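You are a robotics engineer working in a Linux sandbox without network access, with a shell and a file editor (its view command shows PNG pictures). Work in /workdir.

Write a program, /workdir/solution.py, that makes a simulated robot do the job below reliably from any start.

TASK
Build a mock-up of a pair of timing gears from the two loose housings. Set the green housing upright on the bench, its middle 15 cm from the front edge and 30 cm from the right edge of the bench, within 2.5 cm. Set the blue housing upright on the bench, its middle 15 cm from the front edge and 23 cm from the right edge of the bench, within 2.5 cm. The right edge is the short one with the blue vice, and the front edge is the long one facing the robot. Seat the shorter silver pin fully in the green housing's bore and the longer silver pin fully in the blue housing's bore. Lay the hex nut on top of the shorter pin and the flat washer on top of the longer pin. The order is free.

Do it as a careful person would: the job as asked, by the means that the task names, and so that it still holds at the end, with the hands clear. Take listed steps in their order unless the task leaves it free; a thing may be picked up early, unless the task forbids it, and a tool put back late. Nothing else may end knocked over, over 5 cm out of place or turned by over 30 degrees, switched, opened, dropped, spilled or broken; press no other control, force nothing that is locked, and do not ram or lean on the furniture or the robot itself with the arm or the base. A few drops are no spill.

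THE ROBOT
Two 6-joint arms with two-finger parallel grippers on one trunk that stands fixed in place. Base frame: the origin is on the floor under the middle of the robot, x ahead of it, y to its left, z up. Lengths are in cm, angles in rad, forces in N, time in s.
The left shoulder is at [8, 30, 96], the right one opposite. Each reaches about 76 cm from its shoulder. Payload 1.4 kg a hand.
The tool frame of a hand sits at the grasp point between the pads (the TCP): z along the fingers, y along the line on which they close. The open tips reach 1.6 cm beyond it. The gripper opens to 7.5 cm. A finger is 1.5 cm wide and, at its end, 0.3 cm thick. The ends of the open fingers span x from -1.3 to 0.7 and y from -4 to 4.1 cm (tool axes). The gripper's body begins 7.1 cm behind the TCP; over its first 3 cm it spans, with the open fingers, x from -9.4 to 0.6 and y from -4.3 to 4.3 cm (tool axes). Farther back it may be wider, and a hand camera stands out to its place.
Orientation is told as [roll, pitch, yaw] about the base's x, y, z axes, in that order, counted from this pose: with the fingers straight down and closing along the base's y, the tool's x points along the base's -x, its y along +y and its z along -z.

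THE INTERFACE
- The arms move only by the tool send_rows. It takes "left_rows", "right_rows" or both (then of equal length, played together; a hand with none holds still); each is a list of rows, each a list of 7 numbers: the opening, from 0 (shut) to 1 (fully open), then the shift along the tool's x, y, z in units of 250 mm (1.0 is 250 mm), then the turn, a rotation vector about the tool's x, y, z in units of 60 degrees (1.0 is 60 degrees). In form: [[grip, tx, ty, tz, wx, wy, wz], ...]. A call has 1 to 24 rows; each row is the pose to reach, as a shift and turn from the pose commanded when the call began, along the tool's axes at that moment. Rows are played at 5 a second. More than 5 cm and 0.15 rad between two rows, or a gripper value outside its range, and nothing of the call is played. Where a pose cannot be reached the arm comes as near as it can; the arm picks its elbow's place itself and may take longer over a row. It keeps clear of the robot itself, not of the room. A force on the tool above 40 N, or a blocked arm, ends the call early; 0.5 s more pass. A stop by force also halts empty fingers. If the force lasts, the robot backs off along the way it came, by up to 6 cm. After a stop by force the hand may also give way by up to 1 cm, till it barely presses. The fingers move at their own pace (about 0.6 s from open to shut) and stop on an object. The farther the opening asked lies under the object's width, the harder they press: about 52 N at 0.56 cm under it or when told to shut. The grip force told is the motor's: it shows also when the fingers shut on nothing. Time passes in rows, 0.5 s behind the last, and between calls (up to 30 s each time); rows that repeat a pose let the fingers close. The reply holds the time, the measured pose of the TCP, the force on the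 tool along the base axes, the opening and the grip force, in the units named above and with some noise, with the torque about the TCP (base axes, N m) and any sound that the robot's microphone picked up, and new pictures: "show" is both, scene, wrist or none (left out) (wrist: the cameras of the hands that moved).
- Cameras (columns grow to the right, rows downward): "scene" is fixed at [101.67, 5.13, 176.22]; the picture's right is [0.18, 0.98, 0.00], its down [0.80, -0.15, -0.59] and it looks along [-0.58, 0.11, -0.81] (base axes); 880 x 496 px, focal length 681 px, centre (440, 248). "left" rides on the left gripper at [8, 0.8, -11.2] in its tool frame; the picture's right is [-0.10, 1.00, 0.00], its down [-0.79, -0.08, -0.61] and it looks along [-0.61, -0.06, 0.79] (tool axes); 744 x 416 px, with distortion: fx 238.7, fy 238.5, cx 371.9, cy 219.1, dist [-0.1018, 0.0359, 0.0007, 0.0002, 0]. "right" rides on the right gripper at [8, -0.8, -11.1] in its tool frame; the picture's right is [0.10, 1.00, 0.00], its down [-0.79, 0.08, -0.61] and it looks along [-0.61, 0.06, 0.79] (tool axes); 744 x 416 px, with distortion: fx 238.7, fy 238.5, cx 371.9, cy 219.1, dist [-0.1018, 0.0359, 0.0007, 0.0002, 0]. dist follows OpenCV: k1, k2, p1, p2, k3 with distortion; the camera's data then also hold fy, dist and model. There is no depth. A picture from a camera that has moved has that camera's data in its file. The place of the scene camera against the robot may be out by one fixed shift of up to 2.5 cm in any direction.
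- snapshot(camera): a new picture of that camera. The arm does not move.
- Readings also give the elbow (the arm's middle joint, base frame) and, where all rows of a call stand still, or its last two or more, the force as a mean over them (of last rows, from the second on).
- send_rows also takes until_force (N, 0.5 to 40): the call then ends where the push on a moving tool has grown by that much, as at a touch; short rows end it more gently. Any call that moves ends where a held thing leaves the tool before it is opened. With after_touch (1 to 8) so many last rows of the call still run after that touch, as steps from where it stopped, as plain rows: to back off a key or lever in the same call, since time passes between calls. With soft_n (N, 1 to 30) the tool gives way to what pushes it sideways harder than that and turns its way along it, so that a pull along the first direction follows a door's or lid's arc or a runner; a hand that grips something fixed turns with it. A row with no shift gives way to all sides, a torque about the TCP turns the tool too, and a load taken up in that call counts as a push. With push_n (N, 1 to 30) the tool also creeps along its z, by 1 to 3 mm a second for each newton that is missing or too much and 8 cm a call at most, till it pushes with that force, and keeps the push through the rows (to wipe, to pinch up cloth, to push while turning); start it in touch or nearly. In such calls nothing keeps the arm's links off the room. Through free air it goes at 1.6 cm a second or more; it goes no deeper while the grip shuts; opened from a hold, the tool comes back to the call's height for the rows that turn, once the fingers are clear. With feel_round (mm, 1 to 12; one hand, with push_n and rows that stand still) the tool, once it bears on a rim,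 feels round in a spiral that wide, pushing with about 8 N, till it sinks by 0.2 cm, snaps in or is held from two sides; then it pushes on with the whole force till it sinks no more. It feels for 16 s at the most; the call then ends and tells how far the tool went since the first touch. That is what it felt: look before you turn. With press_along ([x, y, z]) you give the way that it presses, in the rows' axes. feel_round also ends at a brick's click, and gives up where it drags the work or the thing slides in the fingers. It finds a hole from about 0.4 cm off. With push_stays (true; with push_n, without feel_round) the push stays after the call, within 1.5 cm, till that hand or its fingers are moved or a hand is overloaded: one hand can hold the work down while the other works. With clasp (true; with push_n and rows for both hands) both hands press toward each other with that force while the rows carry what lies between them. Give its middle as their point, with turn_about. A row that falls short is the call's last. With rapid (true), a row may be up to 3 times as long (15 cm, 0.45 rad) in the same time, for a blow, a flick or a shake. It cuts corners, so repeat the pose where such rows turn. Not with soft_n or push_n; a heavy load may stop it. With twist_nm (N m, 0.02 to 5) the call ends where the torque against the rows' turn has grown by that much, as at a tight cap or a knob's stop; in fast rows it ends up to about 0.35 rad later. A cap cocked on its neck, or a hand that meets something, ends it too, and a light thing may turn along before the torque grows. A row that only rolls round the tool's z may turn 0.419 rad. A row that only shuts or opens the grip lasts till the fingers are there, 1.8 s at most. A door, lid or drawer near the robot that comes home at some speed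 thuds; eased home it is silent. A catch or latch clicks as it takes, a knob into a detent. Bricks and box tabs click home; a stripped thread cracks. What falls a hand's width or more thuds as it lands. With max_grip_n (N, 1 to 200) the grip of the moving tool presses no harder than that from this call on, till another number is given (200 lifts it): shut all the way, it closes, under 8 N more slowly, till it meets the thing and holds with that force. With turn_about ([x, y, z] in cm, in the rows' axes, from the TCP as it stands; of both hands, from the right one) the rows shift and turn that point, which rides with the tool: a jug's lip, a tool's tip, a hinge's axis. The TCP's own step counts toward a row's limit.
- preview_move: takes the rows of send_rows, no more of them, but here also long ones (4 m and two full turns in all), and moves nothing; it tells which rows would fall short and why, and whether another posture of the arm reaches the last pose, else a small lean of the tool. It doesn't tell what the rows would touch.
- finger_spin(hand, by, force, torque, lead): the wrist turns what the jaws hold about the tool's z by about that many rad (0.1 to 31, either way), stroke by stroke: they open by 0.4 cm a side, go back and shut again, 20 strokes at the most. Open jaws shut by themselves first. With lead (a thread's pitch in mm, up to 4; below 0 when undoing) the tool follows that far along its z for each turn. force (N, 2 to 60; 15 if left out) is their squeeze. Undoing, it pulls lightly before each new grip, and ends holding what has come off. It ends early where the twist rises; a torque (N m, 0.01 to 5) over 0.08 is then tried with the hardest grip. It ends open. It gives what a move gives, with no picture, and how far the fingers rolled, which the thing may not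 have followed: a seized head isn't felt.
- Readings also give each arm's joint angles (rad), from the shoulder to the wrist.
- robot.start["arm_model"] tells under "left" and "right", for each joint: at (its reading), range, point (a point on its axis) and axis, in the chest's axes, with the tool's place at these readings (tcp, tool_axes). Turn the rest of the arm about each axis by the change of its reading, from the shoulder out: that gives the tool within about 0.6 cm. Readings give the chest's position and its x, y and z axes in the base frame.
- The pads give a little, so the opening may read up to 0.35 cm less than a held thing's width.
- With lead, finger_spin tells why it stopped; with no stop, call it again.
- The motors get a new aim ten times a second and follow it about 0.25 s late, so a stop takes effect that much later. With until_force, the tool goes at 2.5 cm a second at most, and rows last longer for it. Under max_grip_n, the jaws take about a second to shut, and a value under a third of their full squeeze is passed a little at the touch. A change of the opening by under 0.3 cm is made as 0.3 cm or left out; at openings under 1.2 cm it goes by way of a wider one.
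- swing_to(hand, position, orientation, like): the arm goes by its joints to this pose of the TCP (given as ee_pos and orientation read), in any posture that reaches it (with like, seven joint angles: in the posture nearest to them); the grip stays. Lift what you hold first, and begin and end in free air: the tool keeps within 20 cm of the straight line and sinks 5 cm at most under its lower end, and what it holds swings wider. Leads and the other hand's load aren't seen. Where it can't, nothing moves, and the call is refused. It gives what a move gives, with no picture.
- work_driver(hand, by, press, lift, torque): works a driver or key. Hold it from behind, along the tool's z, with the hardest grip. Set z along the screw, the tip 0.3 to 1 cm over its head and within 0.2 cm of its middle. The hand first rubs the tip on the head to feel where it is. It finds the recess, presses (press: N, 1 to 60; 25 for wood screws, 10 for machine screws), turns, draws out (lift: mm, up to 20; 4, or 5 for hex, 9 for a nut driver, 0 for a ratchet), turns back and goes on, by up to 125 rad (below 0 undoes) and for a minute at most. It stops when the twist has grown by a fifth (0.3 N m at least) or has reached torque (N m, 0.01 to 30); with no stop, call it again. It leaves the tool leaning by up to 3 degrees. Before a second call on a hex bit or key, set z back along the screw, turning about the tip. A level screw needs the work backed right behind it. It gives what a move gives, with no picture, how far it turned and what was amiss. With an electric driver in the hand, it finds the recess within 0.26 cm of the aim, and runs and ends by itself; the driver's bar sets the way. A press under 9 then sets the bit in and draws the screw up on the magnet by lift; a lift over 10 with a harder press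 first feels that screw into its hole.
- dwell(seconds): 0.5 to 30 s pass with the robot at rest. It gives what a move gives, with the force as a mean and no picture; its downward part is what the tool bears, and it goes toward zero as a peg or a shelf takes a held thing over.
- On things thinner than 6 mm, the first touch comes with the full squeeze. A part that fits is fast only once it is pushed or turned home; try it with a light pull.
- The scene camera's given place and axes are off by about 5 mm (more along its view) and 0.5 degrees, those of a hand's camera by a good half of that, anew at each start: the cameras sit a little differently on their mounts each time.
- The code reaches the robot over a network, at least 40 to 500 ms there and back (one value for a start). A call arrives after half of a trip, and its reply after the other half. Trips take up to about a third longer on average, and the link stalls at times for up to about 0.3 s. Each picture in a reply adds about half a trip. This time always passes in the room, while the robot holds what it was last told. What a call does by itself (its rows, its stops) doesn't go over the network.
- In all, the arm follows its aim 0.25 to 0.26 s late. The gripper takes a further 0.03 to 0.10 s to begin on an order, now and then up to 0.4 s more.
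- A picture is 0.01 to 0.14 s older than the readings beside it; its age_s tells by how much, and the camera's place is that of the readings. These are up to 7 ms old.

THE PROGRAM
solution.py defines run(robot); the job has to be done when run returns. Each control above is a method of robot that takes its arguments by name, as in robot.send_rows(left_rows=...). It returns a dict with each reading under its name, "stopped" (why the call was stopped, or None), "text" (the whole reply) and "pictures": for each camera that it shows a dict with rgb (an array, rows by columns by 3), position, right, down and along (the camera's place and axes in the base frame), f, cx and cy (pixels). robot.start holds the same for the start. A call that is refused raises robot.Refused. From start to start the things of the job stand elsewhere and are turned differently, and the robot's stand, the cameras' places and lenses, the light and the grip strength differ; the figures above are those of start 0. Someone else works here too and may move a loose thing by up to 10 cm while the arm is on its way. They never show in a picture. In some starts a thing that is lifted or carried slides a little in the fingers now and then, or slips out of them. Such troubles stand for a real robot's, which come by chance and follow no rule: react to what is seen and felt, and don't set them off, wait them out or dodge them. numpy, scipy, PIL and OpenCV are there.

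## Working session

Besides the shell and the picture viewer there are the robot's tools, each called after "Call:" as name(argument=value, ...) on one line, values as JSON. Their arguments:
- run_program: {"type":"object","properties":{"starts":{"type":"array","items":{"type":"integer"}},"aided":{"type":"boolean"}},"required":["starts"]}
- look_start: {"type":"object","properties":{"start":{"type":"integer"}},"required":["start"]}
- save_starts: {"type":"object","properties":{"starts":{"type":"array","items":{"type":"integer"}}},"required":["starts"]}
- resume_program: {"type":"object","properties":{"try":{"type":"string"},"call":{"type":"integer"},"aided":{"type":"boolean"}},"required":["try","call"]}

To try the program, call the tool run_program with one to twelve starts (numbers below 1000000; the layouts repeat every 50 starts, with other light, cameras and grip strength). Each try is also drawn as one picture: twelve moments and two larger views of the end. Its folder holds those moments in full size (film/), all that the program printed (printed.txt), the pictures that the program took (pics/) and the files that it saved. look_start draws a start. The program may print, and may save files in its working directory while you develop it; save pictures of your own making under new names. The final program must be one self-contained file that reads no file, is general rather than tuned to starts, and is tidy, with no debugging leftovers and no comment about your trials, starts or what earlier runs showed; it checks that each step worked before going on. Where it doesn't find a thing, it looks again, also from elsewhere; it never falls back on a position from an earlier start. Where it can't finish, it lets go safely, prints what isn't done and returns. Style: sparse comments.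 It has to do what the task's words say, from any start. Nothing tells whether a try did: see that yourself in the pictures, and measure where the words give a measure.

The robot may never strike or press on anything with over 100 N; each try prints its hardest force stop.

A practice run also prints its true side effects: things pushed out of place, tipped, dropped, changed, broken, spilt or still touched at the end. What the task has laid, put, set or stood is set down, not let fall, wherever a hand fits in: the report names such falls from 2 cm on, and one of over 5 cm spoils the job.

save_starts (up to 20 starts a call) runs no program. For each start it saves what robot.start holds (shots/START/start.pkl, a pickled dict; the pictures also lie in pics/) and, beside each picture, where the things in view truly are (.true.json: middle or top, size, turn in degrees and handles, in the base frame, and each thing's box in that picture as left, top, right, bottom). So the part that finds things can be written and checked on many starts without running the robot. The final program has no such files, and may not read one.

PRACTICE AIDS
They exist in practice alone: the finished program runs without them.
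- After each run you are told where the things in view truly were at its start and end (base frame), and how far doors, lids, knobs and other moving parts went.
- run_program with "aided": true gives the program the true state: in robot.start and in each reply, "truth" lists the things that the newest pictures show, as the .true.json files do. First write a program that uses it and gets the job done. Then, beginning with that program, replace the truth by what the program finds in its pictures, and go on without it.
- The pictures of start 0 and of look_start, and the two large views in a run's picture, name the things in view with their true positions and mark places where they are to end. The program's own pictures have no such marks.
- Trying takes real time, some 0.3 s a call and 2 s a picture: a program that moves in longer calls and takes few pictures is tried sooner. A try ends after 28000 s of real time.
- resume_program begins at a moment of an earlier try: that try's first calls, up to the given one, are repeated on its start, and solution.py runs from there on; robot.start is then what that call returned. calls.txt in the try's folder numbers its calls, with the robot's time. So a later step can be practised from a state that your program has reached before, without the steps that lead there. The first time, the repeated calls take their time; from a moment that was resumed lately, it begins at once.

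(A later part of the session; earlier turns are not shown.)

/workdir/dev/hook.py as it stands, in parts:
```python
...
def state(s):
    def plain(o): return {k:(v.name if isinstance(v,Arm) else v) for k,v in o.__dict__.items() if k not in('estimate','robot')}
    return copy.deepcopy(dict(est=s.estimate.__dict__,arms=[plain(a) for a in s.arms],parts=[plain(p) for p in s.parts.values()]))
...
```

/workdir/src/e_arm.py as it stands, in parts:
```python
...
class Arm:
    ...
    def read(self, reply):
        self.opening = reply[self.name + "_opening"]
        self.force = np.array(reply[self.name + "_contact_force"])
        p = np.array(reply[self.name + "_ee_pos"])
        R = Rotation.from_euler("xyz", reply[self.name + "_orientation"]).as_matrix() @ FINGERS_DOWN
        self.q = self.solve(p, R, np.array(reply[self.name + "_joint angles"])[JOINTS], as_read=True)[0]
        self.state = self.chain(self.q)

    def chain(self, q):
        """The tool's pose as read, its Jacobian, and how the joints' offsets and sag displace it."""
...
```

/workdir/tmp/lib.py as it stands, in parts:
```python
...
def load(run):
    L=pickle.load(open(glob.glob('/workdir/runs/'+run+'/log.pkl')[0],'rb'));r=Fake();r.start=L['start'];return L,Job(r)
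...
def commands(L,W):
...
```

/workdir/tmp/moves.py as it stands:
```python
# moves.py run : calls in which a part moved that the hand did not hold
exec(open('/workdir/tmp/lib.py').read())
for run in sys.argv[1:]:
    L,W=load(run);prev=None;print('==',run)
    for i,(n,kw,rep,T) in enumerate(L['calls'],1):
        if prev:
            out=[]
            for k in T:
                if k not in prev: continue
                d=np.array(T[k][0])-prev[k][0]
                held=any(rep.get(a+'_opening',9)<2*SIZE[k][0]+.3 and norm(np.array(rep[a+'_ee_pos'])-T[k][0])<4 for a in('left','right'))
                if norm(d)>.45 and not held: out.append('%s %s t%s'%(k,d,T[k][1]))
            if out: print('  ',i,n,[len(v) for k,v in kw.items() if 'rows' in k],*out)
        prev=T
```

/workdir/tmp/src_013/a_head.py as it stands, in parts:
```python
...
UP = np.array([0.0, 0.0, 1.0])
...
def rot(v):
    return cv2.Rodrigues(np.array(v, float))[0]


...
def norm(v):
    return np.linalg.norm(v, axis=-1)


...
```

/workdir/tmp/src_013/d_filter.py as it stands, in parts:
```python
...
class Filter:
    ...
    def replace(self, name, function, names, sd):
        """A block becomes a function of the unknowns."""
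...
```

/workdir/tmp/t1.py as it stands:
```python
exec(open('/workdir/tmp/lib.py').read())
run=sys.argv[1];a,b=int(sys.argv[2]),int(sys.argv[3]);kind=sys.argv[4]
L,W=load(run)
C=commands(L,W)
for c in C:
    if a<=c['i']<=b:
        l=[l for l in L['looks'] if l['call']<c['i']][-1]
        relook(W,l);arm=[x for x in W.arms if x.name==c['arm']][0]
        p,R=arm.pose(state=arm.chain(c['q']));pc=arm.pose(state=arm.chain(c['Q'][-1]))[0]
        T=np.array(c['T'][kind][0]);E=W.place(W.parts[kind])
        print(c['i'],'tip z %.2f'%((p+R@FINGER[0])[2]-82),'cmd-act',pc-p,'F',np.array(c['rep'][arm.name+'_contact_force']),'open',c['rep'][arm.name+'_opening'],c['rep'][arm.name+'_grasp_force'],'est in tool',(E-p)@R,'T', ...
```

View /workdir/tmp/a.png

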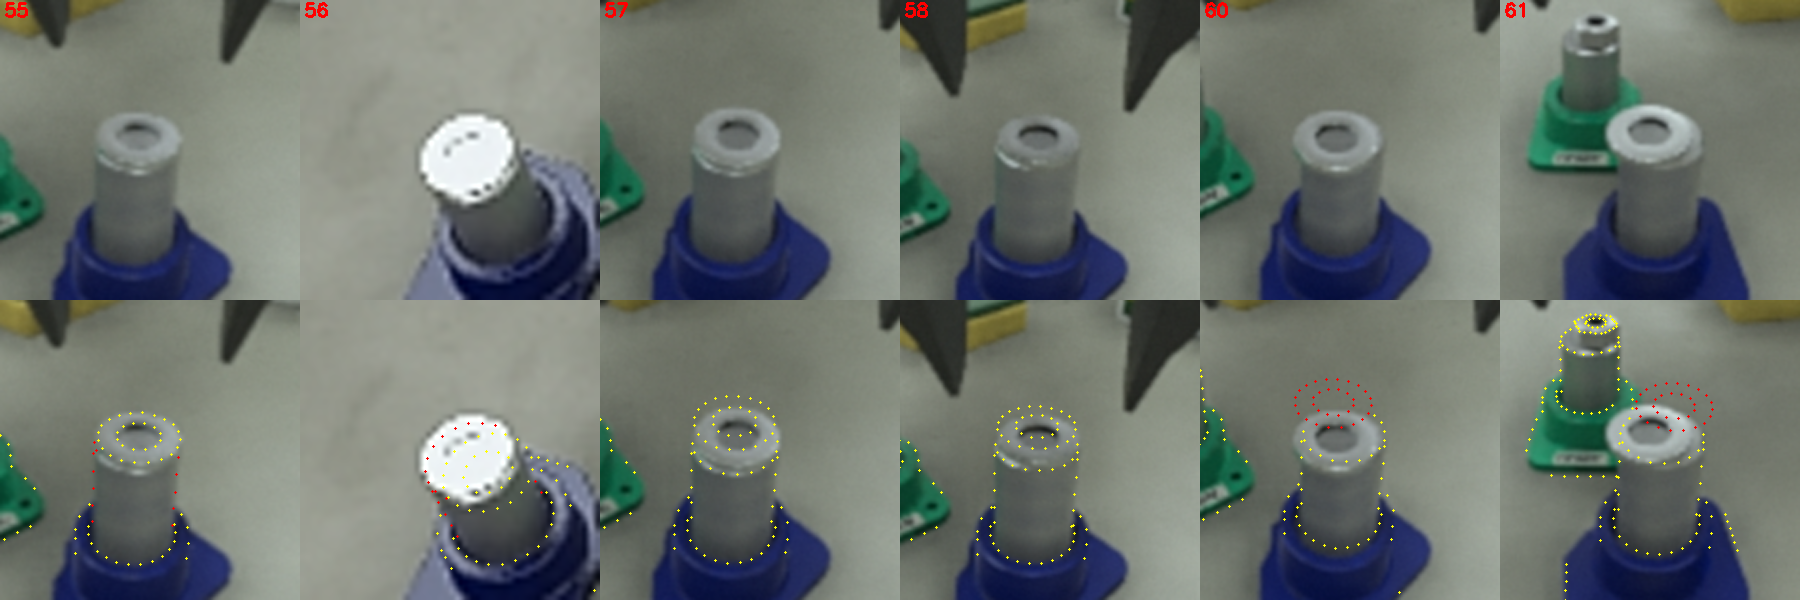

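```bash
cd /workdir && python3 tmp/moves.py 015_start1 015_start2 015_start4 015_start5 015_start6 015_start7 015_start8 015_start9; awk '/plan short/{f=1} f' runs/015_start4/out.txt | grep -v "plan" | awk '/grip 2.2/{exit} {print}' | cut -c1-170 | head -60
```

```text
== 015_start1
   25 send_rows [13] short [5.  1.4 0. ] t0
   50 snapshot [] blue [-0.2 -0.1 -0.4] t2
   128 send_rows [10] green [-0.4  0.3  0. ] t0
   141 send_rows [5] green [-0.6  0.3  0. ] t0
== 015_start2
   104 send_rows [5] blue [-0.5 -0.2  0.1] t0
   125 send_rows [11] green [-0.5  0.1  0. ] t0
   136 send_rows [5] green [-0.4  0.3  0. ] t0
   197 send_rows [1] washer [ 0.   0.  -0.6] t0
== 015_start4
   102 send_rows [6] blue [-0.6 -0.3  0. ] t0
   104 send_rows [14] blue [0.4 0.3 0. ] t0
   156 send_rows [7] green [ 0.5 -1.1  0. ] t0 short [ 0.5 -1.2  0.1] t4
   198 send_rows [1] washer [ 0.1  0.1 -0.5] t0
== 015_start5
   102 send_rows [14] blue [-0.4 -0.3  0. ] t0
   132 send_rows [15] green [0.6 0.3 0. ] t0
   145 send_rows [5] green [-0.5 -0.3  0. ] t0
   146 send_rows [16] green [-0.9 -0.4  0. ] t0
== 015_start6
   103 send_rows [5] blue [-0.4 -0.2  0.1] t0
   104 send_rows [18] blue [-1.2 -0.5 -0.1] t0
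   138 send_rows [5] green [-0.7  0.5  0. ] t0
== 015_start7
   102 send_rows [6] blue [-0.6 -0.3  0. ] t0
   104 send_rows [5] blue [0.6 0.4 0. ] t0
   112 send_rows [13] short [-8.5  1.2  0. ] t0
   205 send_rows [1] washer [ 0.   0.  -0.5] t0
== 015_start8
   35 send_rows [8] blue [ 5.7 -3.1  0. ] t0
   109 send_rows [5] blue [-0.7 -0.3  0. ] t0
   111 send_rows [14] blue [0.6 0.4 0. ] t0
   132 send_rows [11] green [-0.4  0.3  0. ] t0
   203 send_rows [1] washer [ 0.   0.  -0.7] t0
== 015_start9
   162 send_rows [16] green [-0.6  0.4  0. ] t0
     L35 l bl 0.75/2.3 gr 0.91/1.6 lo 0.60/3.2 sh 0.81/0.7 jump [-0.12 -0.05  0.18]
     L36 l bl 0.72/0.3 gr 0.82/0.4 lo 0.82/0.1 sh 0.79/0.5 jump [ 0.01 -0.02 -0.03]
117 at [ 0.04  0.06 -0.09] | T [8.1 3. ] z0.00 tilt 0
118 grip 2.38 | T [8.1 3.1] z0.00 tilt 0
118 leg 4 1.60 | T [8.1 3.1] z0.00 tilt 0
121 leg 5 2.34 | T [5.2 2. ] z0.90 tilt 1
     L37 l bl 0.77/1.4 gr 0.92/0.0 lo 0.69/1.3 sh 0.89/0.3 nu 0.89/0.9 wa 0.60/1.9 jump [-0.1   0.07 -0.09]
     L38 l bl 0.67/0.4 gr 0.85/0.6 lo 0.75/2.4 sh 0.77/1.1 nu 0.77/0.1 jump [ 0.   -0.01 -0.  ]
     L39 l bl 0.69/1.1 gr 0.79/0.0 lo 0.77/2.9 sh 0.78/0.4 nu 0.78/0.1 jump [-0.02 -0.01 -0.02]
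130 hover [ 0.43 -0.03  0.21] | T [-0.2  0.1] z2.50 tilt 15
132 dip [ 0.46 -0.   -0.24] | T [-0.2  0. ] z2.10 tilt 15
133 swept [-0.25 -0.02 -0.75] | T [-0.5  0.3] z1.50 tilt 13
134 upright [-0.52 -0.04 -1.33] | T [0.  0.1] z0.70 tilt 1
135 down [ 0.    0.   -0.02] | T [0. 0.] z0.00 tilt 0
     L40 l bl 0.73/0.7 gr 0.91/0.6 lo 0.76/0.6 sh 0.64/0.0 nu 0.81/0.0 wa 0.58/1.5 jump [-0.06 -0.02 -0.05]
138 left [ 0.14 -0.06  0.  ] True | T [0. 0.] z0.00 tilt 0
     L41 s bl 0.71/0.9 gr 0.78/0.5 lo 0.54/1.1 sh 0.55/0.5 nu 0.64/0.3 wa 0.75/0.8 edges [0. 0.] [9 4] jump 
     L42 r gr 0.84/0.9 sh 0.56/1.7 nu 0.79/1.6 jump [-0.06 -0.09 -0.21]
     L43 r gr 0.89/0.9 sh 0.69/1.0 nu 0.84/1.1 jump [-0.06 -0.05 -0.12]
150 at [0.23 0.21 0.38] | T [-1.9  6.7] z0.00 tilt 0
151 grip 1.55 | T [-1.9  6.7] z0.00 tilt 2
151 leg 3 1.60 | T [-1.9  6.7] z0.00 tilt 2
154 leg 6 5.82 | T [-2.2  5.3] z0.20 tilt 3
     L44 r bl 0.65/1.4 gr 0.60/8.4 lo 0.86/3.3 sh 0.18/4.0 nu 0.56/0.1 jump [-0.12  0.27 -0.12]
157 TROUBLE nut the green housing has moved | T [-1.1  1.5] z4.80 tilt 3
157 leg 9 1.40 | T [-1.1  1.5] z4.80 tilt 3
     L45 r bl 0.73/1.7 gr 0.66/6.7 lo 0.72/0.9 sh 0.26/7.4 nu 0.60/2.1 jump [-0.14 -0.2   0.  ]
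     L46 r bl 0.77/0.3 gr 0.50/2.7 lo 0.65/1.4 nu 0.65/0.7 jump [-0.13 -0.08  0.11]
166 down [-8.9   0.09 -4.6 ] | T [-9.3  1.1] z0.00 tilt 0
     L47 r bl 0.83/1.5 gr 0.53/1.4 lo 0.59/1.3 nu 0.81/1.0 jump [-0.27 -0.04  0.01]
169 left [-8.88  0.33 -4.8 ] True | T [-9.3  1.1] z0.00 tilt 0
     L48 s bl 0.70/0.9 gr 0.80/3.9 lo 0.54/0.6 sh 0.48/2.7 nu 0.62/1.0 wa 0.76/2.1 edges [-0.04  0.  ] [9 4] jump 
     L49 r bl 0.69/2.2 nu 0.73/1.1 wa 0.58/1.8 jump [-0.04 -0.06  0.07]
     L50 r nu 0.68/0.9 wa 0.84/0.1 jump [-0.06 -0.04 -0.  ]
180 at [0.02 0.02 0.12] | T [-11.3  -6.9] z-0.03 tilt 0
```

```bash
cd /workdir && python3 tmp/t1.py 015_start4 144 160 nut | cut -c1-210; grep "plan nut" runs/015_start4/out.txt | head -2; python3 tmp/show.py 015_start4 43 44
```

```text
144 tip z 0.75 cmd-act [0.07 0.27 0.78] F [ 0.8  0.5 -0.7] open 4.17 0.1 est in tool [0.39 0.14 2.52] T [50.2  5.7 82.4] E [49.37  5.6  82.  ] (0, 121.0)
146 tip z 0.69 cmd-act [0.03 0.32 0.69] F [11.1  7.8  0.4] open 3.17 0.1 est in tool [0.6  0.07 2.36] T [50.2  5.7 82.4] E [49.35  5.6  82.  ] (0, 121.0)
147 tip z 0.60 cmd-act [0.04 0.25 0.21] F [ 1.5  0.9 -0.2] open 3.17 0.1 est in tool [ 0.52 -0.05  2.3 ] T [50.2  5.7 82.4] E [49.35  5.6  82.  ] (0, 121.0)
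148 tip z 0.54 cmd-act [ 0.09  0.22 -0.15] F [-1.1 -1.1  1.2] open 3.17 0.0 est in tool [ 0.54 -0.05  2.23] T [50.2  5.7 82.4] E [49.35  5.6  82.  ] (0, 121.0)
149 tip z 0.53 cmd-act [-0.    0.14 -0.53] F [-4.2 -3.1  0.8] open 3.17 0.0 est in tool [0.62 0.03 2.17] T [50.2  5.7 82.4] E [49.35  5.6  82.  ] (0, 121.0)
150 tip z 0.46 cmd-act [-0.23 -0.05 -0.84] F [1.4 0.9 1.7] open 3.17 0.1 est in tool [0.77 0.04 2.03] T [50.2  5.7 82.4] E [49.35  5.6  82.  ] (0, 121.0)
151 tip z 0.19 cmd-act [-0.16  0.01 -0.57] F [-1.1 -1.5  0.8] open 1.55 23.3 est in tool [0.55 0.03 1.83] T [50.2  5.7 82.4] E [49.35  5.6  82.  ] (2, 104.0)
152 tip z 1.45 cmd-act [-0.02  0.05 -0.09] F [-6.3 -5.3 -1.5] open 1.55 23.2 est in tool [ 0.98 -0.04  3.03] T [50.1  5.6 83.7] E [49.35  5.6  82.  ] (2, 104.0)
153 tip z 1.86 cmd-act [-0.02  0.1  -0.02] F [-5.6 -4.9 -1. ] open 1.55 23.5 est in tool [ 1.11 -0.01  3.41] T [50.1  5.6 84.1] E [49.35  5.6  82.  ] (2, 104.0)
154 tip z 0.42 cmd-act [ 0.51 -0.01  1.32] F [ 0.1  1.5 -0.9] open 1.55 23.6 est in tool [-0.45  1.12  2.51] T [49.9  4.3 82.6] E [49.35  5.6  82.  ] (3, 102.0)
155 tip z 8.19 cmd-act [ 0.12 -0.24 -0.47] F [-8.4 -6.  -3.6] open 1.55 23.6 est in tool [3.31 1.23 9.38] T [50.2  4.5 90.4] E [49.35  5.6  82.  ] (2, 102.0)
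156 tip z 5.03 cmd-act [ 0.31 -0.33  0.73] F [10.6  7.7  0.5] open 1.55 23.2 est in tool [0.37 6.48 7.24] T [51.6 -0.7 87.2] E [49.35  5.6  82.  ] (3, 92.0)
158 tip z 6.54 cmd-act [ 0.3  -0.22  0.82] F [-1.3 -1.4 -1.9] open 1.55 23.8 est in tool [1.13 0.08 3.2 ] T [51.6 -0.8 88.7] E [50.86 -0.78 86.86] (3, 92.0)
159 tip z 6.80 cmd-act [-0.13  0.17  0.42] F [4.6 3.5 0.7] open 1.52 23.2 est in tool [-4.93 -4.53  6.35] T [43.5 -1.7 88.7] E [50.86 -0.78 86.86] (2, 98.0)
141 plan nut None right [25.   45.25 32.42  0.  ] cost 0.32
141 plan nut None right [25.   45.25 32.42  0.  ] cost 0.32
```

View /workdir/tmp/a.png

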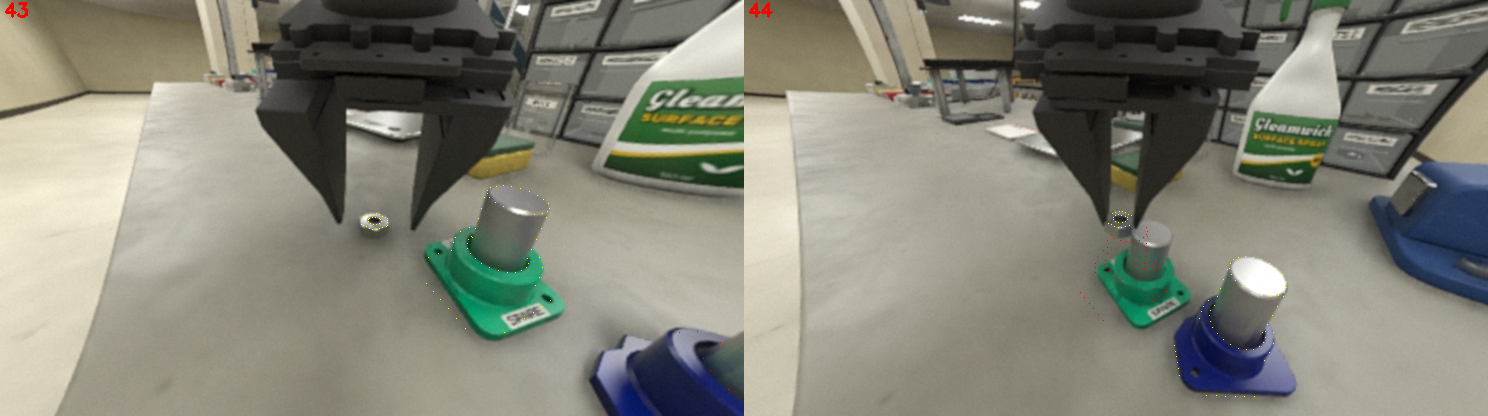

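```bash
cd /workdir && cat > tmp/fr.py <<'EOF'
exec(open('/workdir/tmp/lib.py').read())
from scipy.optimize import least_squares
import os
def data(run):
    f='/workdir/tmp/cmd_%s.pkl'%run
    if os.path.exists(f): return pickle.load(open(f,'rb'))
    L,W=load(run);C=commands(L,W);out=[]
    for c in C:
        arm=[a for a in W.arms if a.name==c['arm']][0];st=arm.chain(c['q'])
        out.append(dict(i=c['i'],arm=c['arm'],Q=c['Q'],q0=c['q0'],q=c['q'],J=st[2],p=st[0],R=st[1],eff=st[3],open=c['rep'][c['arm']+'_opening'],stopped=c['rep']['stopped'],t=c['rep']['time']))
    pickle.dump(out,open(f,'wb'));return out
if __name__=='__main__':
  for run in sys.argv[1:]:
    D=data(run)
    for name in('right','left'):
        d=[c for c in D if c['arm']==name and not c['stopped']]
        line=[]
        for j in range(6):
            ups,dns=[],[]
            for c in d:
                Q=c['Q'][:,j];k=max(0,len(Q)-8)
                dq=np.diff(np.r_[c['q0'][j] if k==0 else Q[k-1],Q[k:]])
                if len(Q)>3 and abs(c['q'][j]-c['q0'][j])>0.03 and abs(dq.sum())>0.04 and ((dq>=-1e-4).all() or (dq<=1e-4).all()):
                    (ups if dq.sum()>0 else dns).append(np.degrees(Q[-1]-c['q'][j]))
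            line.append('%5.2f±%.2f %5.2f±%.2f'%(np.median(ups),np.std(ups),np.median(dns),np.std(dns)) if ups and dns else '-')
        print(run[4:],name[0],' | '.join(line))
EOF
python3 tmp/fr.py 015_start1 015_start2 015_start4 015_start5 015_start6 015_start7 015_start8 015_start9
```

```text
start1 r  0.17±0.09 -0.44±0.16 |  0.45±0.31 -0.38±0.31 |  0.32±0.26 -0.01±0.62 |  0.31±0.25 -0.77±0.49 |  0.35±0.16 -0.45±0.17 |  0.41±0.11 -0.54±0.18
start1 l  0.21±0.05 -0.21±0.13 |  0.75±0.34 -0.56±0.37 |  0.21±0.34 -0.47±0.63 |  0.42±0.41 -0.37±0.34 |  0.43±0.13 -0.33±0.04 |  0.47±0.07 -0.27±0.12
start2 r  0.21±0.10 -0.24±0.17 |  0.53±0.19 -0.47±0.32 |  0.42±0.16 -0.36±0.39 |  0.29±0.24 -0.38±0.45 |  0.17±0.07 -0.36±0.20 |  0.37±0.15 -0.30±0.22
start2 l  0.07±0.09 -0.34±0.11 |  0.60±0.28 -0.30±0.44 |  0.25±0.32 -0.65±0.56 |  0.38±0.51 -0.56±0.50 | - |  0.36±0.02 -0.28±0.16
start4 r  0.29±0.10 -0.24±0.13 |  0.63±0.28 -0.47±0.30 |  0.38±0.32 -0.45±0.49 |  0.27±0.21 -0.52±0.34 |  0.32±0.09 -0.48±0.16 |  0.11±0.15 -0.17±0.16
start4 l  0.29±0.07 -0.16±0.16 |  0.68±0.30 -0.54±0.37 |  0.30±0.26 -0.51±0.60 |  0.35±0.29 -0.20±0.46 |  0.30±0.00 -0.13±0.00 | -
start5 r  0.23±0.12 -0.26±0.11 |  0.50±0.24 -0.58±0.35 |  0.41±0.30 -0.28±0.44 |  0.22±0.31 -0.57±0.49 |  0.47±0.04 -0.40±0.05 |  0.21±0.24 -0.27±0.16
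start5 l  0.18±0.06 -0.12±0.14 |  0.83±0.31 -0.50±0.25 |  0.24±0.27 -0.75±0.60 |  0.42±0.22 -0.42±0.21 | - | -
start6 r  0.22±0.10 -0.22±0.13 |  0.59±0.21 -0.51±0.35 |  0.32±0.32 -0.40±0.61 |  0.31±0.40 -0.30±0.37 |  0.46±0.08 -0.29±0.16 |  0.48±0.12 -0.24±0.16
start6 l  0.19±0.07 -0.34±0.14 |  0.54±0.19 -0.49±0.26 |  0.46±0.38 -0.57±0.49 |  0.16±0.30 -0.45±0.41 | - |  0.14±0.00 -0.30±0.16
start7 r  0.31±0.08 -0.15±0.14 |  0.66±0.34 -0.64±0.27 |  0.45±0.30 -0.36±0.62 |  0.18±0.32 -0.58±0.37 |  0.49±0.00 -0.31±0.17 |  0.49±0.00 -0.18±0.18
start7 l  0.18±0.10 -0.25±0.15 |  0.56±0.18 -0.43±0.23 |  0.41±0.24 -0.50±0.49 |  0.20±0.30 -0.38±0.34 |  0.21±0.05 -0.26±0.11 |  0.22±0.17 -0.23±0.17
start8 r  0.24±0.11 -0.28±0.14 |  0.50±0.34 -0.47±0.33 |  0.44±0.41 -0.19±0.80 |  0.19±0.40 -0.46±0.43 |  0.40±0.12 -0.27±0.10 |  0.12±0.25 -0.31±0.17
start8 l  0.25±0.09 -0.31±0.23 |  0.54±0.36 -0.55±0.25 |  0.37±0.45 -0.42±0.70 |  0.37±0.41 -0.36±0.72 | - |  0.07±0.00 -0.24±0.26
start9 r  0.21±0.08 -0.22±0.12 |  0.56±0.30 -0.38±0.33 |  0.22±0.24 -0.34±0.68 |  0.34±0.28 -0.17±0.28 |  0.23±0.07 -0.44±0.23 |  0.03±0.13 -0.24±0.19
start9 l  0.27±0.08 -0.16±0.14 |  0.49±0.22 -0.57±0.22 |  0.48±0.38 -0.14±0.44 |  0.11±0.20 -0.37±0.33 |  0.49±0.10 -0.15±0.00 |  0.16±0.08 -0.13±0.15
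```

```bash
cd /workdir && cat > tmp/fr2.py <<'EOF'
import sys;A=sys.argv;sys.argv=['x'];exec(open('/workdir/tmp/fr.py').read().split("if __name__")[0])
runs=['015_start%d'%s for s in(1,2,4,5,6,7,8,9)]
L,W=load(runs[0]);arms={a.name:a for a in W.arms}
def grav(arm,q):
    # gravity torque proxies: masses at elbow, wrist, tool
    M,shift,axes,piv=np.eye(3),np.zeros(3),[],[]
    for axis,pivot,angle in zip(arm.axes,arm.pivots,q-arm.zero):
        axes.append(M@axis);piv.append(M@pivot+shift);M=M@rot(axis*angle);shift=piv[-1]-M@pivot
    p=M@arm.home[0]+shift;pts=[(piv[2],2,1.0),(piv[3],3,1.2),((piv[5]+p)/2,6,1.0)]
    return np.array([sum(m*np.cross(x-piv[j],-UP)@axes[j] for x,n,m in pts if j<n) for j in range(6)])/100
rows=[]
for run in runs:
    for name in arms:
        prev=None
        for c in data(run):
            if c['arm']!=name: continue
            c['run']=run;c['g']=grav(arms[name],c['q']);c['c0']=prev['Q'][-1] if prev else c['q0'];prev=c
            if not c['stopped']: rows.append(c)
pickle.dump(rows,open('/workdir/tmp/rows.pkl','wb'))
print(len(rows))
free=[c for c in rows]
def sim(c,j,s,b):
    q=c['q0'][j]
    for x in c['Q'][:,j]: q=min(max(q,x-s-b),x-s+b)
    return q
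P=[]
for j in range(6):
    f=lambda P:np.degrees([sim(c,j,np.radians(P[0]+P[1]*c['g'][j]),np.radians(abs(P[2]+P[3]*abs(c['g'][j]))))-c['q'][j] for c in free])
    r=least_squares(f,[0,0,.3,0],loss='soft_l1',f_scale=.1);P.append(r.x)
    print(j,r.x,'rms %.2f med %.2f'%(r.fun.std(),np.median(abs(r.fun))),'g',np.percentile([c['g'][j] for c in free],[5,50,95]),'baseline med %.2f'%np.median([abs(np.degrees(c['Q'][-1,j]-c['c0'][j]+c['q0'][j]-c['q'][j])) for c in free]))
P=np.array(P)
E=[];B=[]
for c in free:
    q=np.array([sim(c,j,np.radians(P[j,0]+P[j,1]*c['g'][j]),np.radians(abs(P[j,2]+P[j,3]*abs(c['g'][j])))) for j in range(6)])
    E.append(c['J'][3:]@(c['q']-q));B.append(c['J'][3:]@(c['q']-(c['Q'][-1]-c['c0']+c['q0'])))
E,B=np.array(E),np.array(B);n=np.array([len(c['Q']) for c in free]);d=np.array([norm(c['J'][3:]@(c['q']-c['q0'])) for c in free])
for lo,hi in((0,.3),(.3,1),(1,3),(3,10),(10,100)):
    m=(d>=lo)&(d<hi);print(lo,hi,m.sum(),'model',E[m].std(0),np.percentile(E[m,2],[2,50,98]),'baseline',B[m].std(0),np.percentile(B[m,2],[2,50,98]))
EOF
python3 tmp/fr2.py
```

```text
1772
0 [-0.01  0.45  0.23  0.  ] rms 0.11 med 0.06 g [0. 0. 0.] baseline med 0.11
1 [ 0.1  -0.24  0.1   0.64] rms 0.25 med 0.14 g [0.43 1.14 1.32] baseline med 0.51
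2 [ 0.13 -0.28 -0.11  0.83] rms 0.43 med 0.20 g [0.54 0.59 0.64] baseline med 0.38
3 [ 0.03 -2.89  0.18  2.79] rms 0.39 med 0.21 g [-0.01  0.04  0.11] baseline med 0.32
4 [-0.02  7.46  0.24 12.5 ] rms 0.13 med 0.08 g [-0.01 -0.    0.  ] baseline med 0.13
5 [-0.01 19.14  0.22 39.79] rms 0.14 med 0.08 g [-0.  0.  0.] baseline med 0.10
0 0.3 334 model [0.16 0.1  0.26] [-0.29  0.02  0.79] baseline [0.16 0.1  0.31] [-0.45  0.03  1.1 ]
0.3 1 249 model [0.17 0.1  0.28] [-0.57 -0.07  0.65] baseline [0.19 0.11 0.5 ] [-1.33 -0.11  0.62]
1 3 255 model [0.14 0.09 0.27] [-0.44 -0.02  0.64] baseline [0.21 0.14 0.61] [-1.81 -0.1   1.01]
3 10 253 model [0.11 0.08 0.19] [-0.43  0.02  0.44] baseline [0.16 0.19 0.91] [-1.66  0.13  1.62]
10 100 681 model [0.09 0.08 0.11] [-0.15  0.01  0.28] baseline [0.26 0.27 0.42] [-0.81  0.14  1.06]
```

```bash
cd /workdir && cat tmp/plot.py | head -30; cat > tmp/fr3.py <<'EOF'
import pickle,numpy as np,cv2
np.set_printoptions(precision=2,suppress=True,linewidth=200)
rows=pickle.load(open('/workdir/tmp/rows.pkl','rb'))
im=np.full((900,1800,3),255,np.uint8)
for k,j in enumerate((1,2,3)):
  for m in(0,1):
    x0,y0=k*600,m*450
    cv2.line(im,(x0,y0+225),(x0+590,y0+225),(0,0,0))
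    for v in(-1,1):cv2.line(im,(x0,y0+225-v*120),(x0+590,y0+225-v*120),(200,200,200))
    for c in rows:
        Q=np.r_[c['c0'][j],c['Q'][:,j]];dq=np.degrees(c['q'][j]-c['q0'][j]);lag=np.degrees(Q[-1]-c['q'][j])
        mono=(np.diff(Q)>=-2e-4).all() or (np.diff(Q)<=2e-4).all()
        if not mono: continue
        d=np.degrees(Q[-1]-Q[0])
        if m==0:
            x=300+np.arcsinh(dq/.1)*42;col=(0,0,220) if d>0 else (220,0,0)
        else:
            if abs(dq)<.15: continue
            g=c['g'][j];x=(g-[0,0,.3,-.1][j])/[1,1.5,.5,.3][j]*590;col=((0,0,220) if abs(dq)<3 else (0,170,255)) if d>0 else ((220,0,0) if abs(dq)<3 else (200,200,0))
        cv2.circle(im,(int(x0+x),int(y0+225-np.clip(lag,-1.8,1.8)*120)),2,col,-1)
cv2.imwrite('/workdir/tmp/a.png',im)
EOF
python3 tmp/fr3.py
```

```text
import cv2,numpy as np
def panel(series,w=430,h=300,title='',lines=True):
    im=np.full((h,w,3),255,np.uint8);X=np.concatenate([s[0] for s in series]);Y=np.concatenate([s[1] for s in series])
    x0,x1,y0,y1=X.min(),X.max()+1e-9,Y.min(),Y.max()+1e-9
    f=lambda x,y:(int(40+(x-x0)/(x1-x0)*(w-50)),int(h-20-(y-y0)/(y1-y0)*(h-40)))
    def ticks(a,b):
        s=10**np.floor(np.log10((b-a)/3));s*=1 if (b-a)/s<8 else 2 if (b-a)/s<16 else 5
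        return np.arange(np.ceil(a/s)*s,b,s)
    for t in ticks(x0,x1): cv2.line(im,f(t,y0),f(t,y1),(225,)*3);cv2.putText(im,'%g'%round(t,6),(f(t,y0)[0]-8,h-5),0,.35,(0,0,0))
    for t in ticks(y0,y1): cv2.line(im,f(x0,t),f(x1,t),(225,)*3);cv2.putText(im,'%g'%round(t,6),(2,f(x0,t)[1]+3),0,.35,(0,0,0))
    for s,c in zip(series,[(200,0,0),(0,0,220),(0,150,0),(160,0,160),(0,140,220),(0,0,0)]*9):
        P=[f(*p) for p in zip(*s)]
        if lines: cv2.polylines(im,[np.array(P)],False,c,1,cv2.LINE_AA)
        for p in P: cv2.circle(im,p,2,c,-1)
    cv2.putText(im,title,(45,14),0,.45,(0,0,0));return im
```

View /workdir/tmp/a.png

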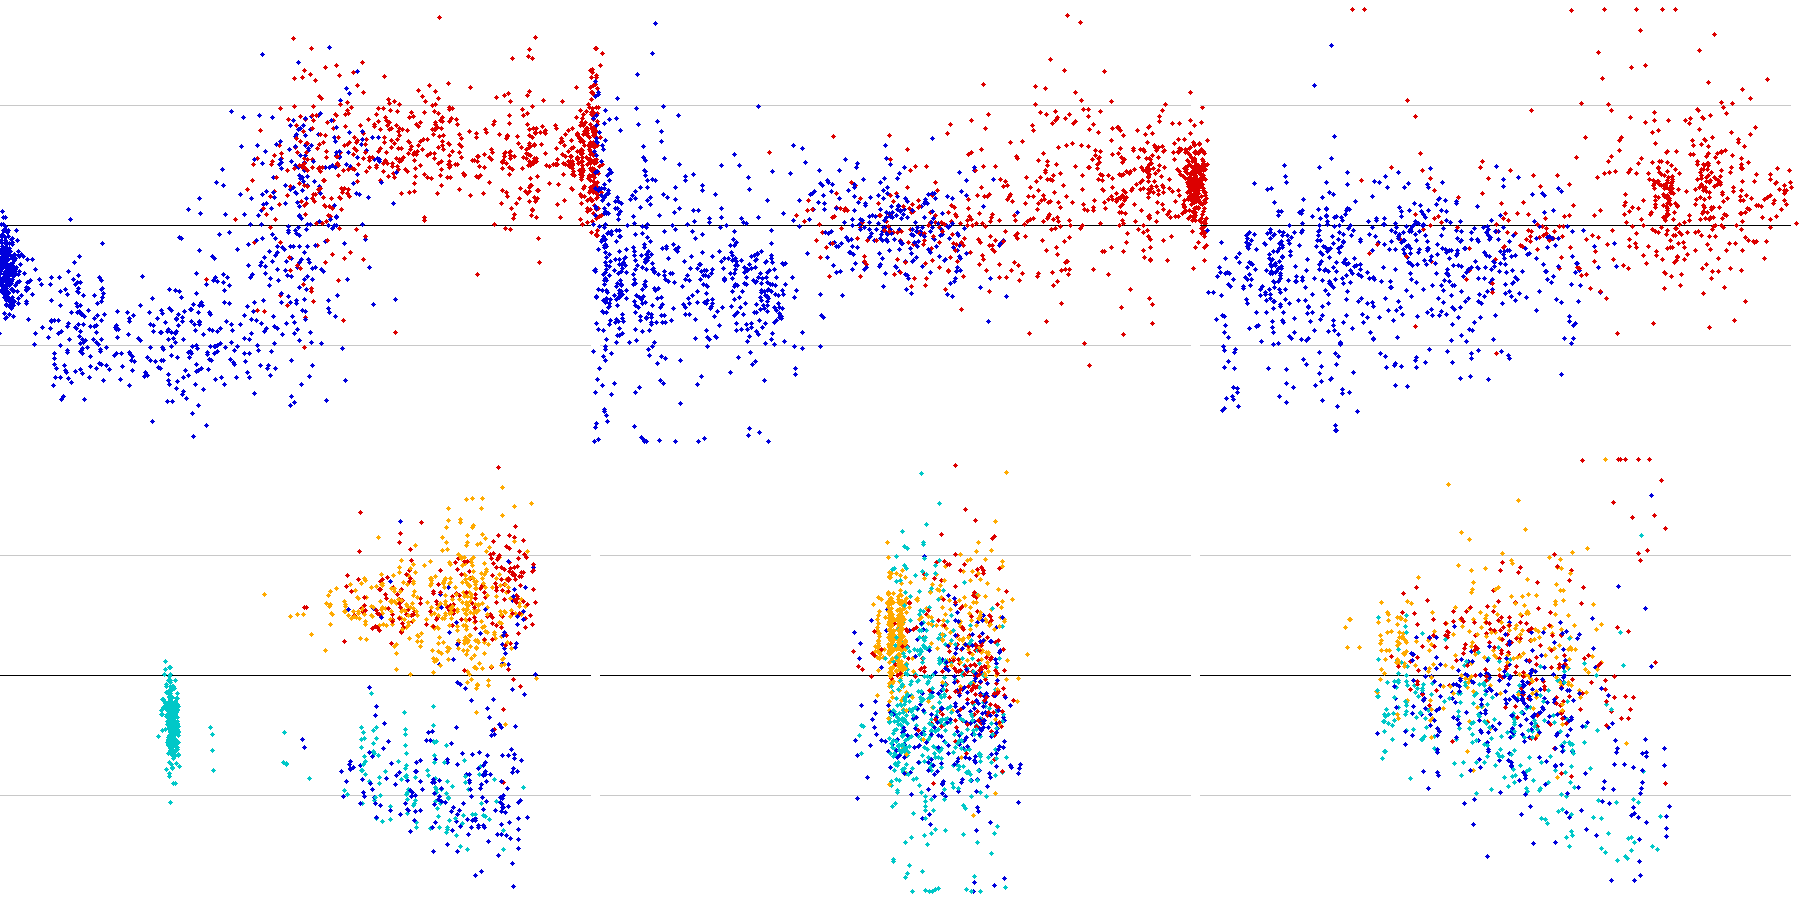

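```bash
cd /workdir && cat > tmp/fr4.py <<'EOF'
import pickle,numpy as np
from scipy.optimize import least_squares
np.set_printoptions(precision=2,suppress=True,linewidth=200)
norm=lambda v:np.linalg.norm(v,axis=-1)
rows=pickle.load(open('/workdir/tmp/rows.pkl','rb'))
for c in rows:
    c['reach']=norm((c['p']-[6,-30 if c['arm']=='right' else 30,0])[:2])
    c['free']=c['p'][2]>84.3 and c['open']>2.6 or c['p'][2]>88.5
def run(P,rows,keep=0):
    E=[];key=None
    for c in rows:
        if (c['run'],c['arm'])!=key: key=c['run'],c['arm'];sl=np.zeros(6);off=None
        b=np.radians(abs(P[:6]+np.r_[0,P[6]*(c['reach']-50)/50,0,P[7]*(c['reach']-50)/50,0,0]))
        now=c['c0']-c['q0']-sl;off=now if off is None else keep*off+(1-keep)*now;x0=c['c0']
        for x in c['Q']: sl=np.clip(sl+x-x0,-b,b);x0=x
        E.append(c['J']@(c['q']-(x0-off-sl))*[20,20,20,1,1,1])
    return np.array(E)
free=np.array([c['free'] for c in rows]);d=np.array([norm(c['J'][3:]@(c['q']-c['q0'])) for c in rows])
for keep in(0,.5,.8):
    r=least_squares(lambda P:run(P,rows,keep)[free&(d<12)].ravel(),[.23,.8,.4,.35,.3,.3,.8,.3],loss='soft_l1',f_scale=.1,max_nfev=8,diff_step=.03);E=run(r.x,rows,keep);print(keep,r.x)
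    for lo,hi in((0,.3),(.3,1),(1,3),(3,10),(10,100)):
        m=(d>=lo)&(d<hi)&free;print('  ',lo,hi,m.sum(),E[m].std(0),np.percentile(E[m,5],[2,50,98]))
P=r.x
for k in sorted({(c['run'],c['arm']) for c in rows}):
    sub=[c for c in rows if (c['run'],c['arm'])==k];f=np.array([c['free'] for c in sub])
    r=least_squares(lambda s:run(P*np.r_[1,s[0],s[1],s[2],1,1,s[0],s[2]],sub,.5)[f].ravel(),[1,1,1],loss='soft_l1',f_scale=.1,max_nfev=8,diff_step=.03);print(k,r.x)
EOF
python3 tmp/fr4.py
```

```text
0 [0.22 0.76 0.29 0.22 0.32 0.34 0.63 0.27]
   0 0.3 235 [0.08 0.13 0.03 0.15 0.1  0.21] [-0.3   0.    0.47]
   0.3 1 157 [0.07 0.12 0.04 0.12 0.08 0.23] [-0.42 -0.02  0.57]
   1 3 200 [0.07 0.11 0.04 0.11 0.08 0.24] [-0.64 -0.03  0.45]
   3 10 233 [0.07 0.12 0.06 0.12 0.09 0.23] [-0.49  0.03  0.5 ]
   10 100 676 [0.09 0.17 0.1  0.17 0.14 0.18] [-0.39 -0.02  0.35]
0.5 [0.2  0.76 0.3  0.25 0.26 0.23 0.61 0.3 ]
   0 0.3 235 [0.08 0.14 0.03 0.15 0.09 0.23] [-0.4  -0.04  0.44]
   0.3 1 157 [0.08 0.14 0.04 0.14 0.1  0.25] [-0.35 -0.03  0.55]
   1 3 200 [0.07 0.11 0.04 0.1  0.08 0.22] [-0.55 -0.02  0.51]
   3 10 233 [0.06 0.1  0.06 0.1  0.08 0.19] [-0.38  0.02  0.45]
   10 100 676 [0.06 0.13 0.07 0.13 0.1  0.14] [-0.27 -0.01  0.31]
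0.8 [0.19 0.76 0.28 0.24 0.22 0.2  0.66 0.25]
   0 0.3 235 [0.08 0.14 0.04 0.15 0.1  0.24] [-0.43 -0.08  0.4 ]
   0.3 1 157 [0.1  0.19 0.04 0.17 0.12 0.32] [-0.48 -0.08  0.58]
   1 3 200 [0.07 0.11 0.05 0.1  0.09 0.24] [-0.51 -0.04  0.49]
   3 10 233 [0.07 0.11 0.05 0.1  0.08 0.19] [-0.39  0.01  0.38]
   10 100 676 [0.06 0.12 0.06 0.12 0.09 0.13] [-0.22 -0.    0.28]
('015_start1', 'left') [1.07 1.18 1.13]
('015_start1', 'right') [1.   1.83 1.42]
('015_start2', 'left') [0.96 1.57 1.46]
('015_start2', 'right') [0.95 1.61 1.46]
('015_start4', 'left') [1.02 1.27 0.61]
('015_start4', 'right') [0.99 1.54 1.76]
('015_start5', 'left') [1.11 1.51 1.51]
('015_start5', 'right') [0.99 1.44 1.78]
('015_start6', 'left') [1.03 1.62 1.27]
('015_start6', 'right') [1.03 1.58 1.86]
('015_start7', 'left') [0.97 1.16 0.93]
('015_start7', 'right') [1.03 1.22 0.88]
('015_start8', 'left') [1.12 1.81 1.74]
('015_start8', 'right') [0.94 1.73 1.22]
('015_start9', 'left') [1.06 1.43 1.17]
('015_start9', 'right') [0.94 1.38 1.06]
```

```bash
cd /workdir && cat > tmp/fr5.py <<'EOF'
exec(open('/workdir/tmp/lib.py').read())
for run in ['015_start4','015_start7']:
    L,W=load(run);C=L['calls'];D=[]
    for a,b in zip(C,C[1:]):
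        if b[0]=='snapshot' and b[1]['camera']!='scene' and a[0]=='send_rows':
            n=b[1]['camera'];D.append(np.r_[np.array(b[2][n+'_ee_pos'])-a[2][n+'_ee_pos'],b[2]['time']-a[2]['time']])
    D=np.array(D);print(run,D.std(0),abs(D).max(0),D.mean(0))
L,W=load('015_start4');C={c['i']:c for c in commands(L,W)};prev=None
for i in range(141,160):
    if i in C:
        c=C[i];rep=c['rep'];qr=np.array(rep['right_joint angles'])
        if prev is not None: print(i,len(c['Q']),'t%.1f'%rep['time'],'dcmd',np.degrees(c['Q'][-1]-prev[0])[1:4],'dq',np.degrees(c['q']-c['q0'])[1:4],'dread',np.degrees(qr-prev[1])[1:5],'lag',np.degrees(c['Q'][-1]-c['q'])[1:4],'q',c['q'][1:4],rep['right_torque'])
        prev=c['Q'][-1],qr
EOF
python3 tmp/fr5.py
```

```text
Traceback (most recent call last):
  File "/workdir/tmp/fr5.py", line 6, in <module>
    n=b[1]['camera'];D.append(np.r_[np.array(b[2][n+'_ee_pos'])-a[2][n+'_ee_pos'],b[2]['time']-a[2]['time']])
                                             ~~~~^^^^^^^^^^^^^
KeyError: 'right_ee_pos'
```

```bash
cd /workdir && python3 - <<'EOF'
s=open('tmp/fr5.py').read()
s=s.replace("np.array(b[2][n+'_ee_pos'])-a[2][n+'_ee_pos']","np.array(LK[id(b)]['pic']['position'])-cam(a[2],n)").replace("D=[]","D=[];LK={id(C[l['call']-1]):l for l in L['looks']};print([c[2] for c in C if c[0]=='snapshot'][0]);cam=lambda r,n:[(x.read(r),x.state[0]+x.state[1]@x.mount[0])[1] for x in W.arms if x.name==n][0]").replace("b[2]['time']-a[2]['time']","0")
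open('tmp/fr5.py','w').write(s)
EOF
python3 tmp/fr5.py
```

```text
{'stopped': None, 'text': 'taken', 'taken': ''}
015_start4 [0.03 0.03 0.02 0.  ] [0.09 0.09 0.09 0.  ] [-0.01  0.03  0.02  0.  ]
{'stopped': None, 'text': 'taken', 'taken': ''}
015_start7 [0.02 0.02 0.03 0.  ] [0.06 0.1  0.13 0.  ] [ 0.    0.02 -0.02  0.  ]
144 9 t238.6 dcmd [ -1.63  15.19 -13.7 ] dq [ -0.04  14.64 -13.12] dread [  0.     0.    14.61 -13.06] lag [-1.09  0.56 -0.63] q [1.02 0.84 0.81] [0.0, 0.03, -0.03]
146 2 t240.1 dcmd [-0.96  2.32 -2.56] dq [-1.34  2.89 -2.99] dread [-1.26  0.    2.81 -2.92] lag [-0.71 -0.01 -0.2 ] q [1.   0.89 0.76] [-0.05, 0.1, -0.03]
147 3 t241.3 dcmd [ 0.61  0.   -0.07] dq [-0.07  0.33 -0.19] dread [-0.23  0.    0.4  -0.17] lag [-0.02 -0.33 -0.08] q [0.99 0.9  0.76] [-0.01, 0.04, -0.05]
148 3 t242.6 dcmd [ 0.5 -0.  -0.4] dq [ 0.01  0.15 -0.27] dread [ 0.11  0.    0.11 -0.34] lag [ 0.47 -0.48 -0.21] q [0.99 0.9  0.75] [-0.04, 0.06, 0.01]
149 3 t243.8 dcmd [ 0.43  0.   -0.16] dq [ 0.03  0.03 -0.29] dread [ 0.    0.    0.11 -0.29] lag [ 0.87 -0.51 -0.09] q [1.   0.9  0.75] [-0.03, 0.02, -0.04]
150 3 t245.1 dcmd [0.39 0.   0.09] dq [ 0.41 -0.59 -0.01] dread [ 0.4   0.   -0.52 -0.06] lag [0.85 0.08 0.01] q [1.   0.89 0.75] [-0.05, 0.09, -0.03]
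151 4 t247.3 dcmd [0. 0. 0.] dq [ 0.32 -0.09  0.17] dread [ 0.29  0.   -0.23  0.17] lag [ 0.53  0.17 -0.17] q [1.01 0.89 0.75] [-0.02, 0.05, 0.0]
152 3 t248.6 dcmd [-0.38 -3.26  3.64] dq [-0.31 -2.37  2.98] dread [-0.17  0.   -2.58  3.21] lag [ 0.46 -0.73  0.5 ] q [1.   0.85 0.8 ] [0.03, -0.05, -0.01]
153 1 t249.5 dcmd [-0.06 -0.94  1.  ] dq [ 0.01 -0.95  1.06] dread [ 0.    0.   -0.8   0.92] lag [ 0.39 -0.71  0.44] q [1.   0.83 0.82] [0.02, -0.03, 0.02]
154 3 t250.7 dcmd [-2.58  5.17 -3.01] dq [-0.74  4.33 -2.12] dread [-0.8   0.    4.3  -2.12] lag [-1.45  0.12 -0.45] q [0.99 0.9  0.78] [-0.01, 0.04, 0.01]
155 9 t253.2 dcmd [  0.94 -15.38  14.44] dq [ -0.97 -15.33  14.  ] dread [ -1.03   0.   -15.07  13.81] lag [ 0.46  0.08 -0.01] q [0.97 0.64 1.03] [0.07, -0.05, 0.06]
156 7 t255.3 dcmd [ -7.3   17.8  -10.04] dq [-5.79 17.42 -9.68] dread [-5.67  0.   17.19 -9.4 ] lag [-1.05  0.46 -0.37] q [0.87 0.94 0.86] [-0.08, 0.08, 0.05]
158 3 t257.1 dcmd [ 0.13 -3.76  3.63] dq [-0.46 -2.42  2.66] dread [-0.4   0.   -2.52  2.69] lag [-0.46 -0.88  0.6 ] q [0.86 0.9  0.9 ] [0.1, 0.0, 0.06]
159 9 t259.5 dcmd [-20.27  34.42 -15.02] dq [-19.64  32.58 -13.5 ] dread [-19.82   0.    32.83 -13.69] lag [-1.09  0.96 -0.92] q [0.52 1.47 0.67] [-0.03, 0.06, 0.01]
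```

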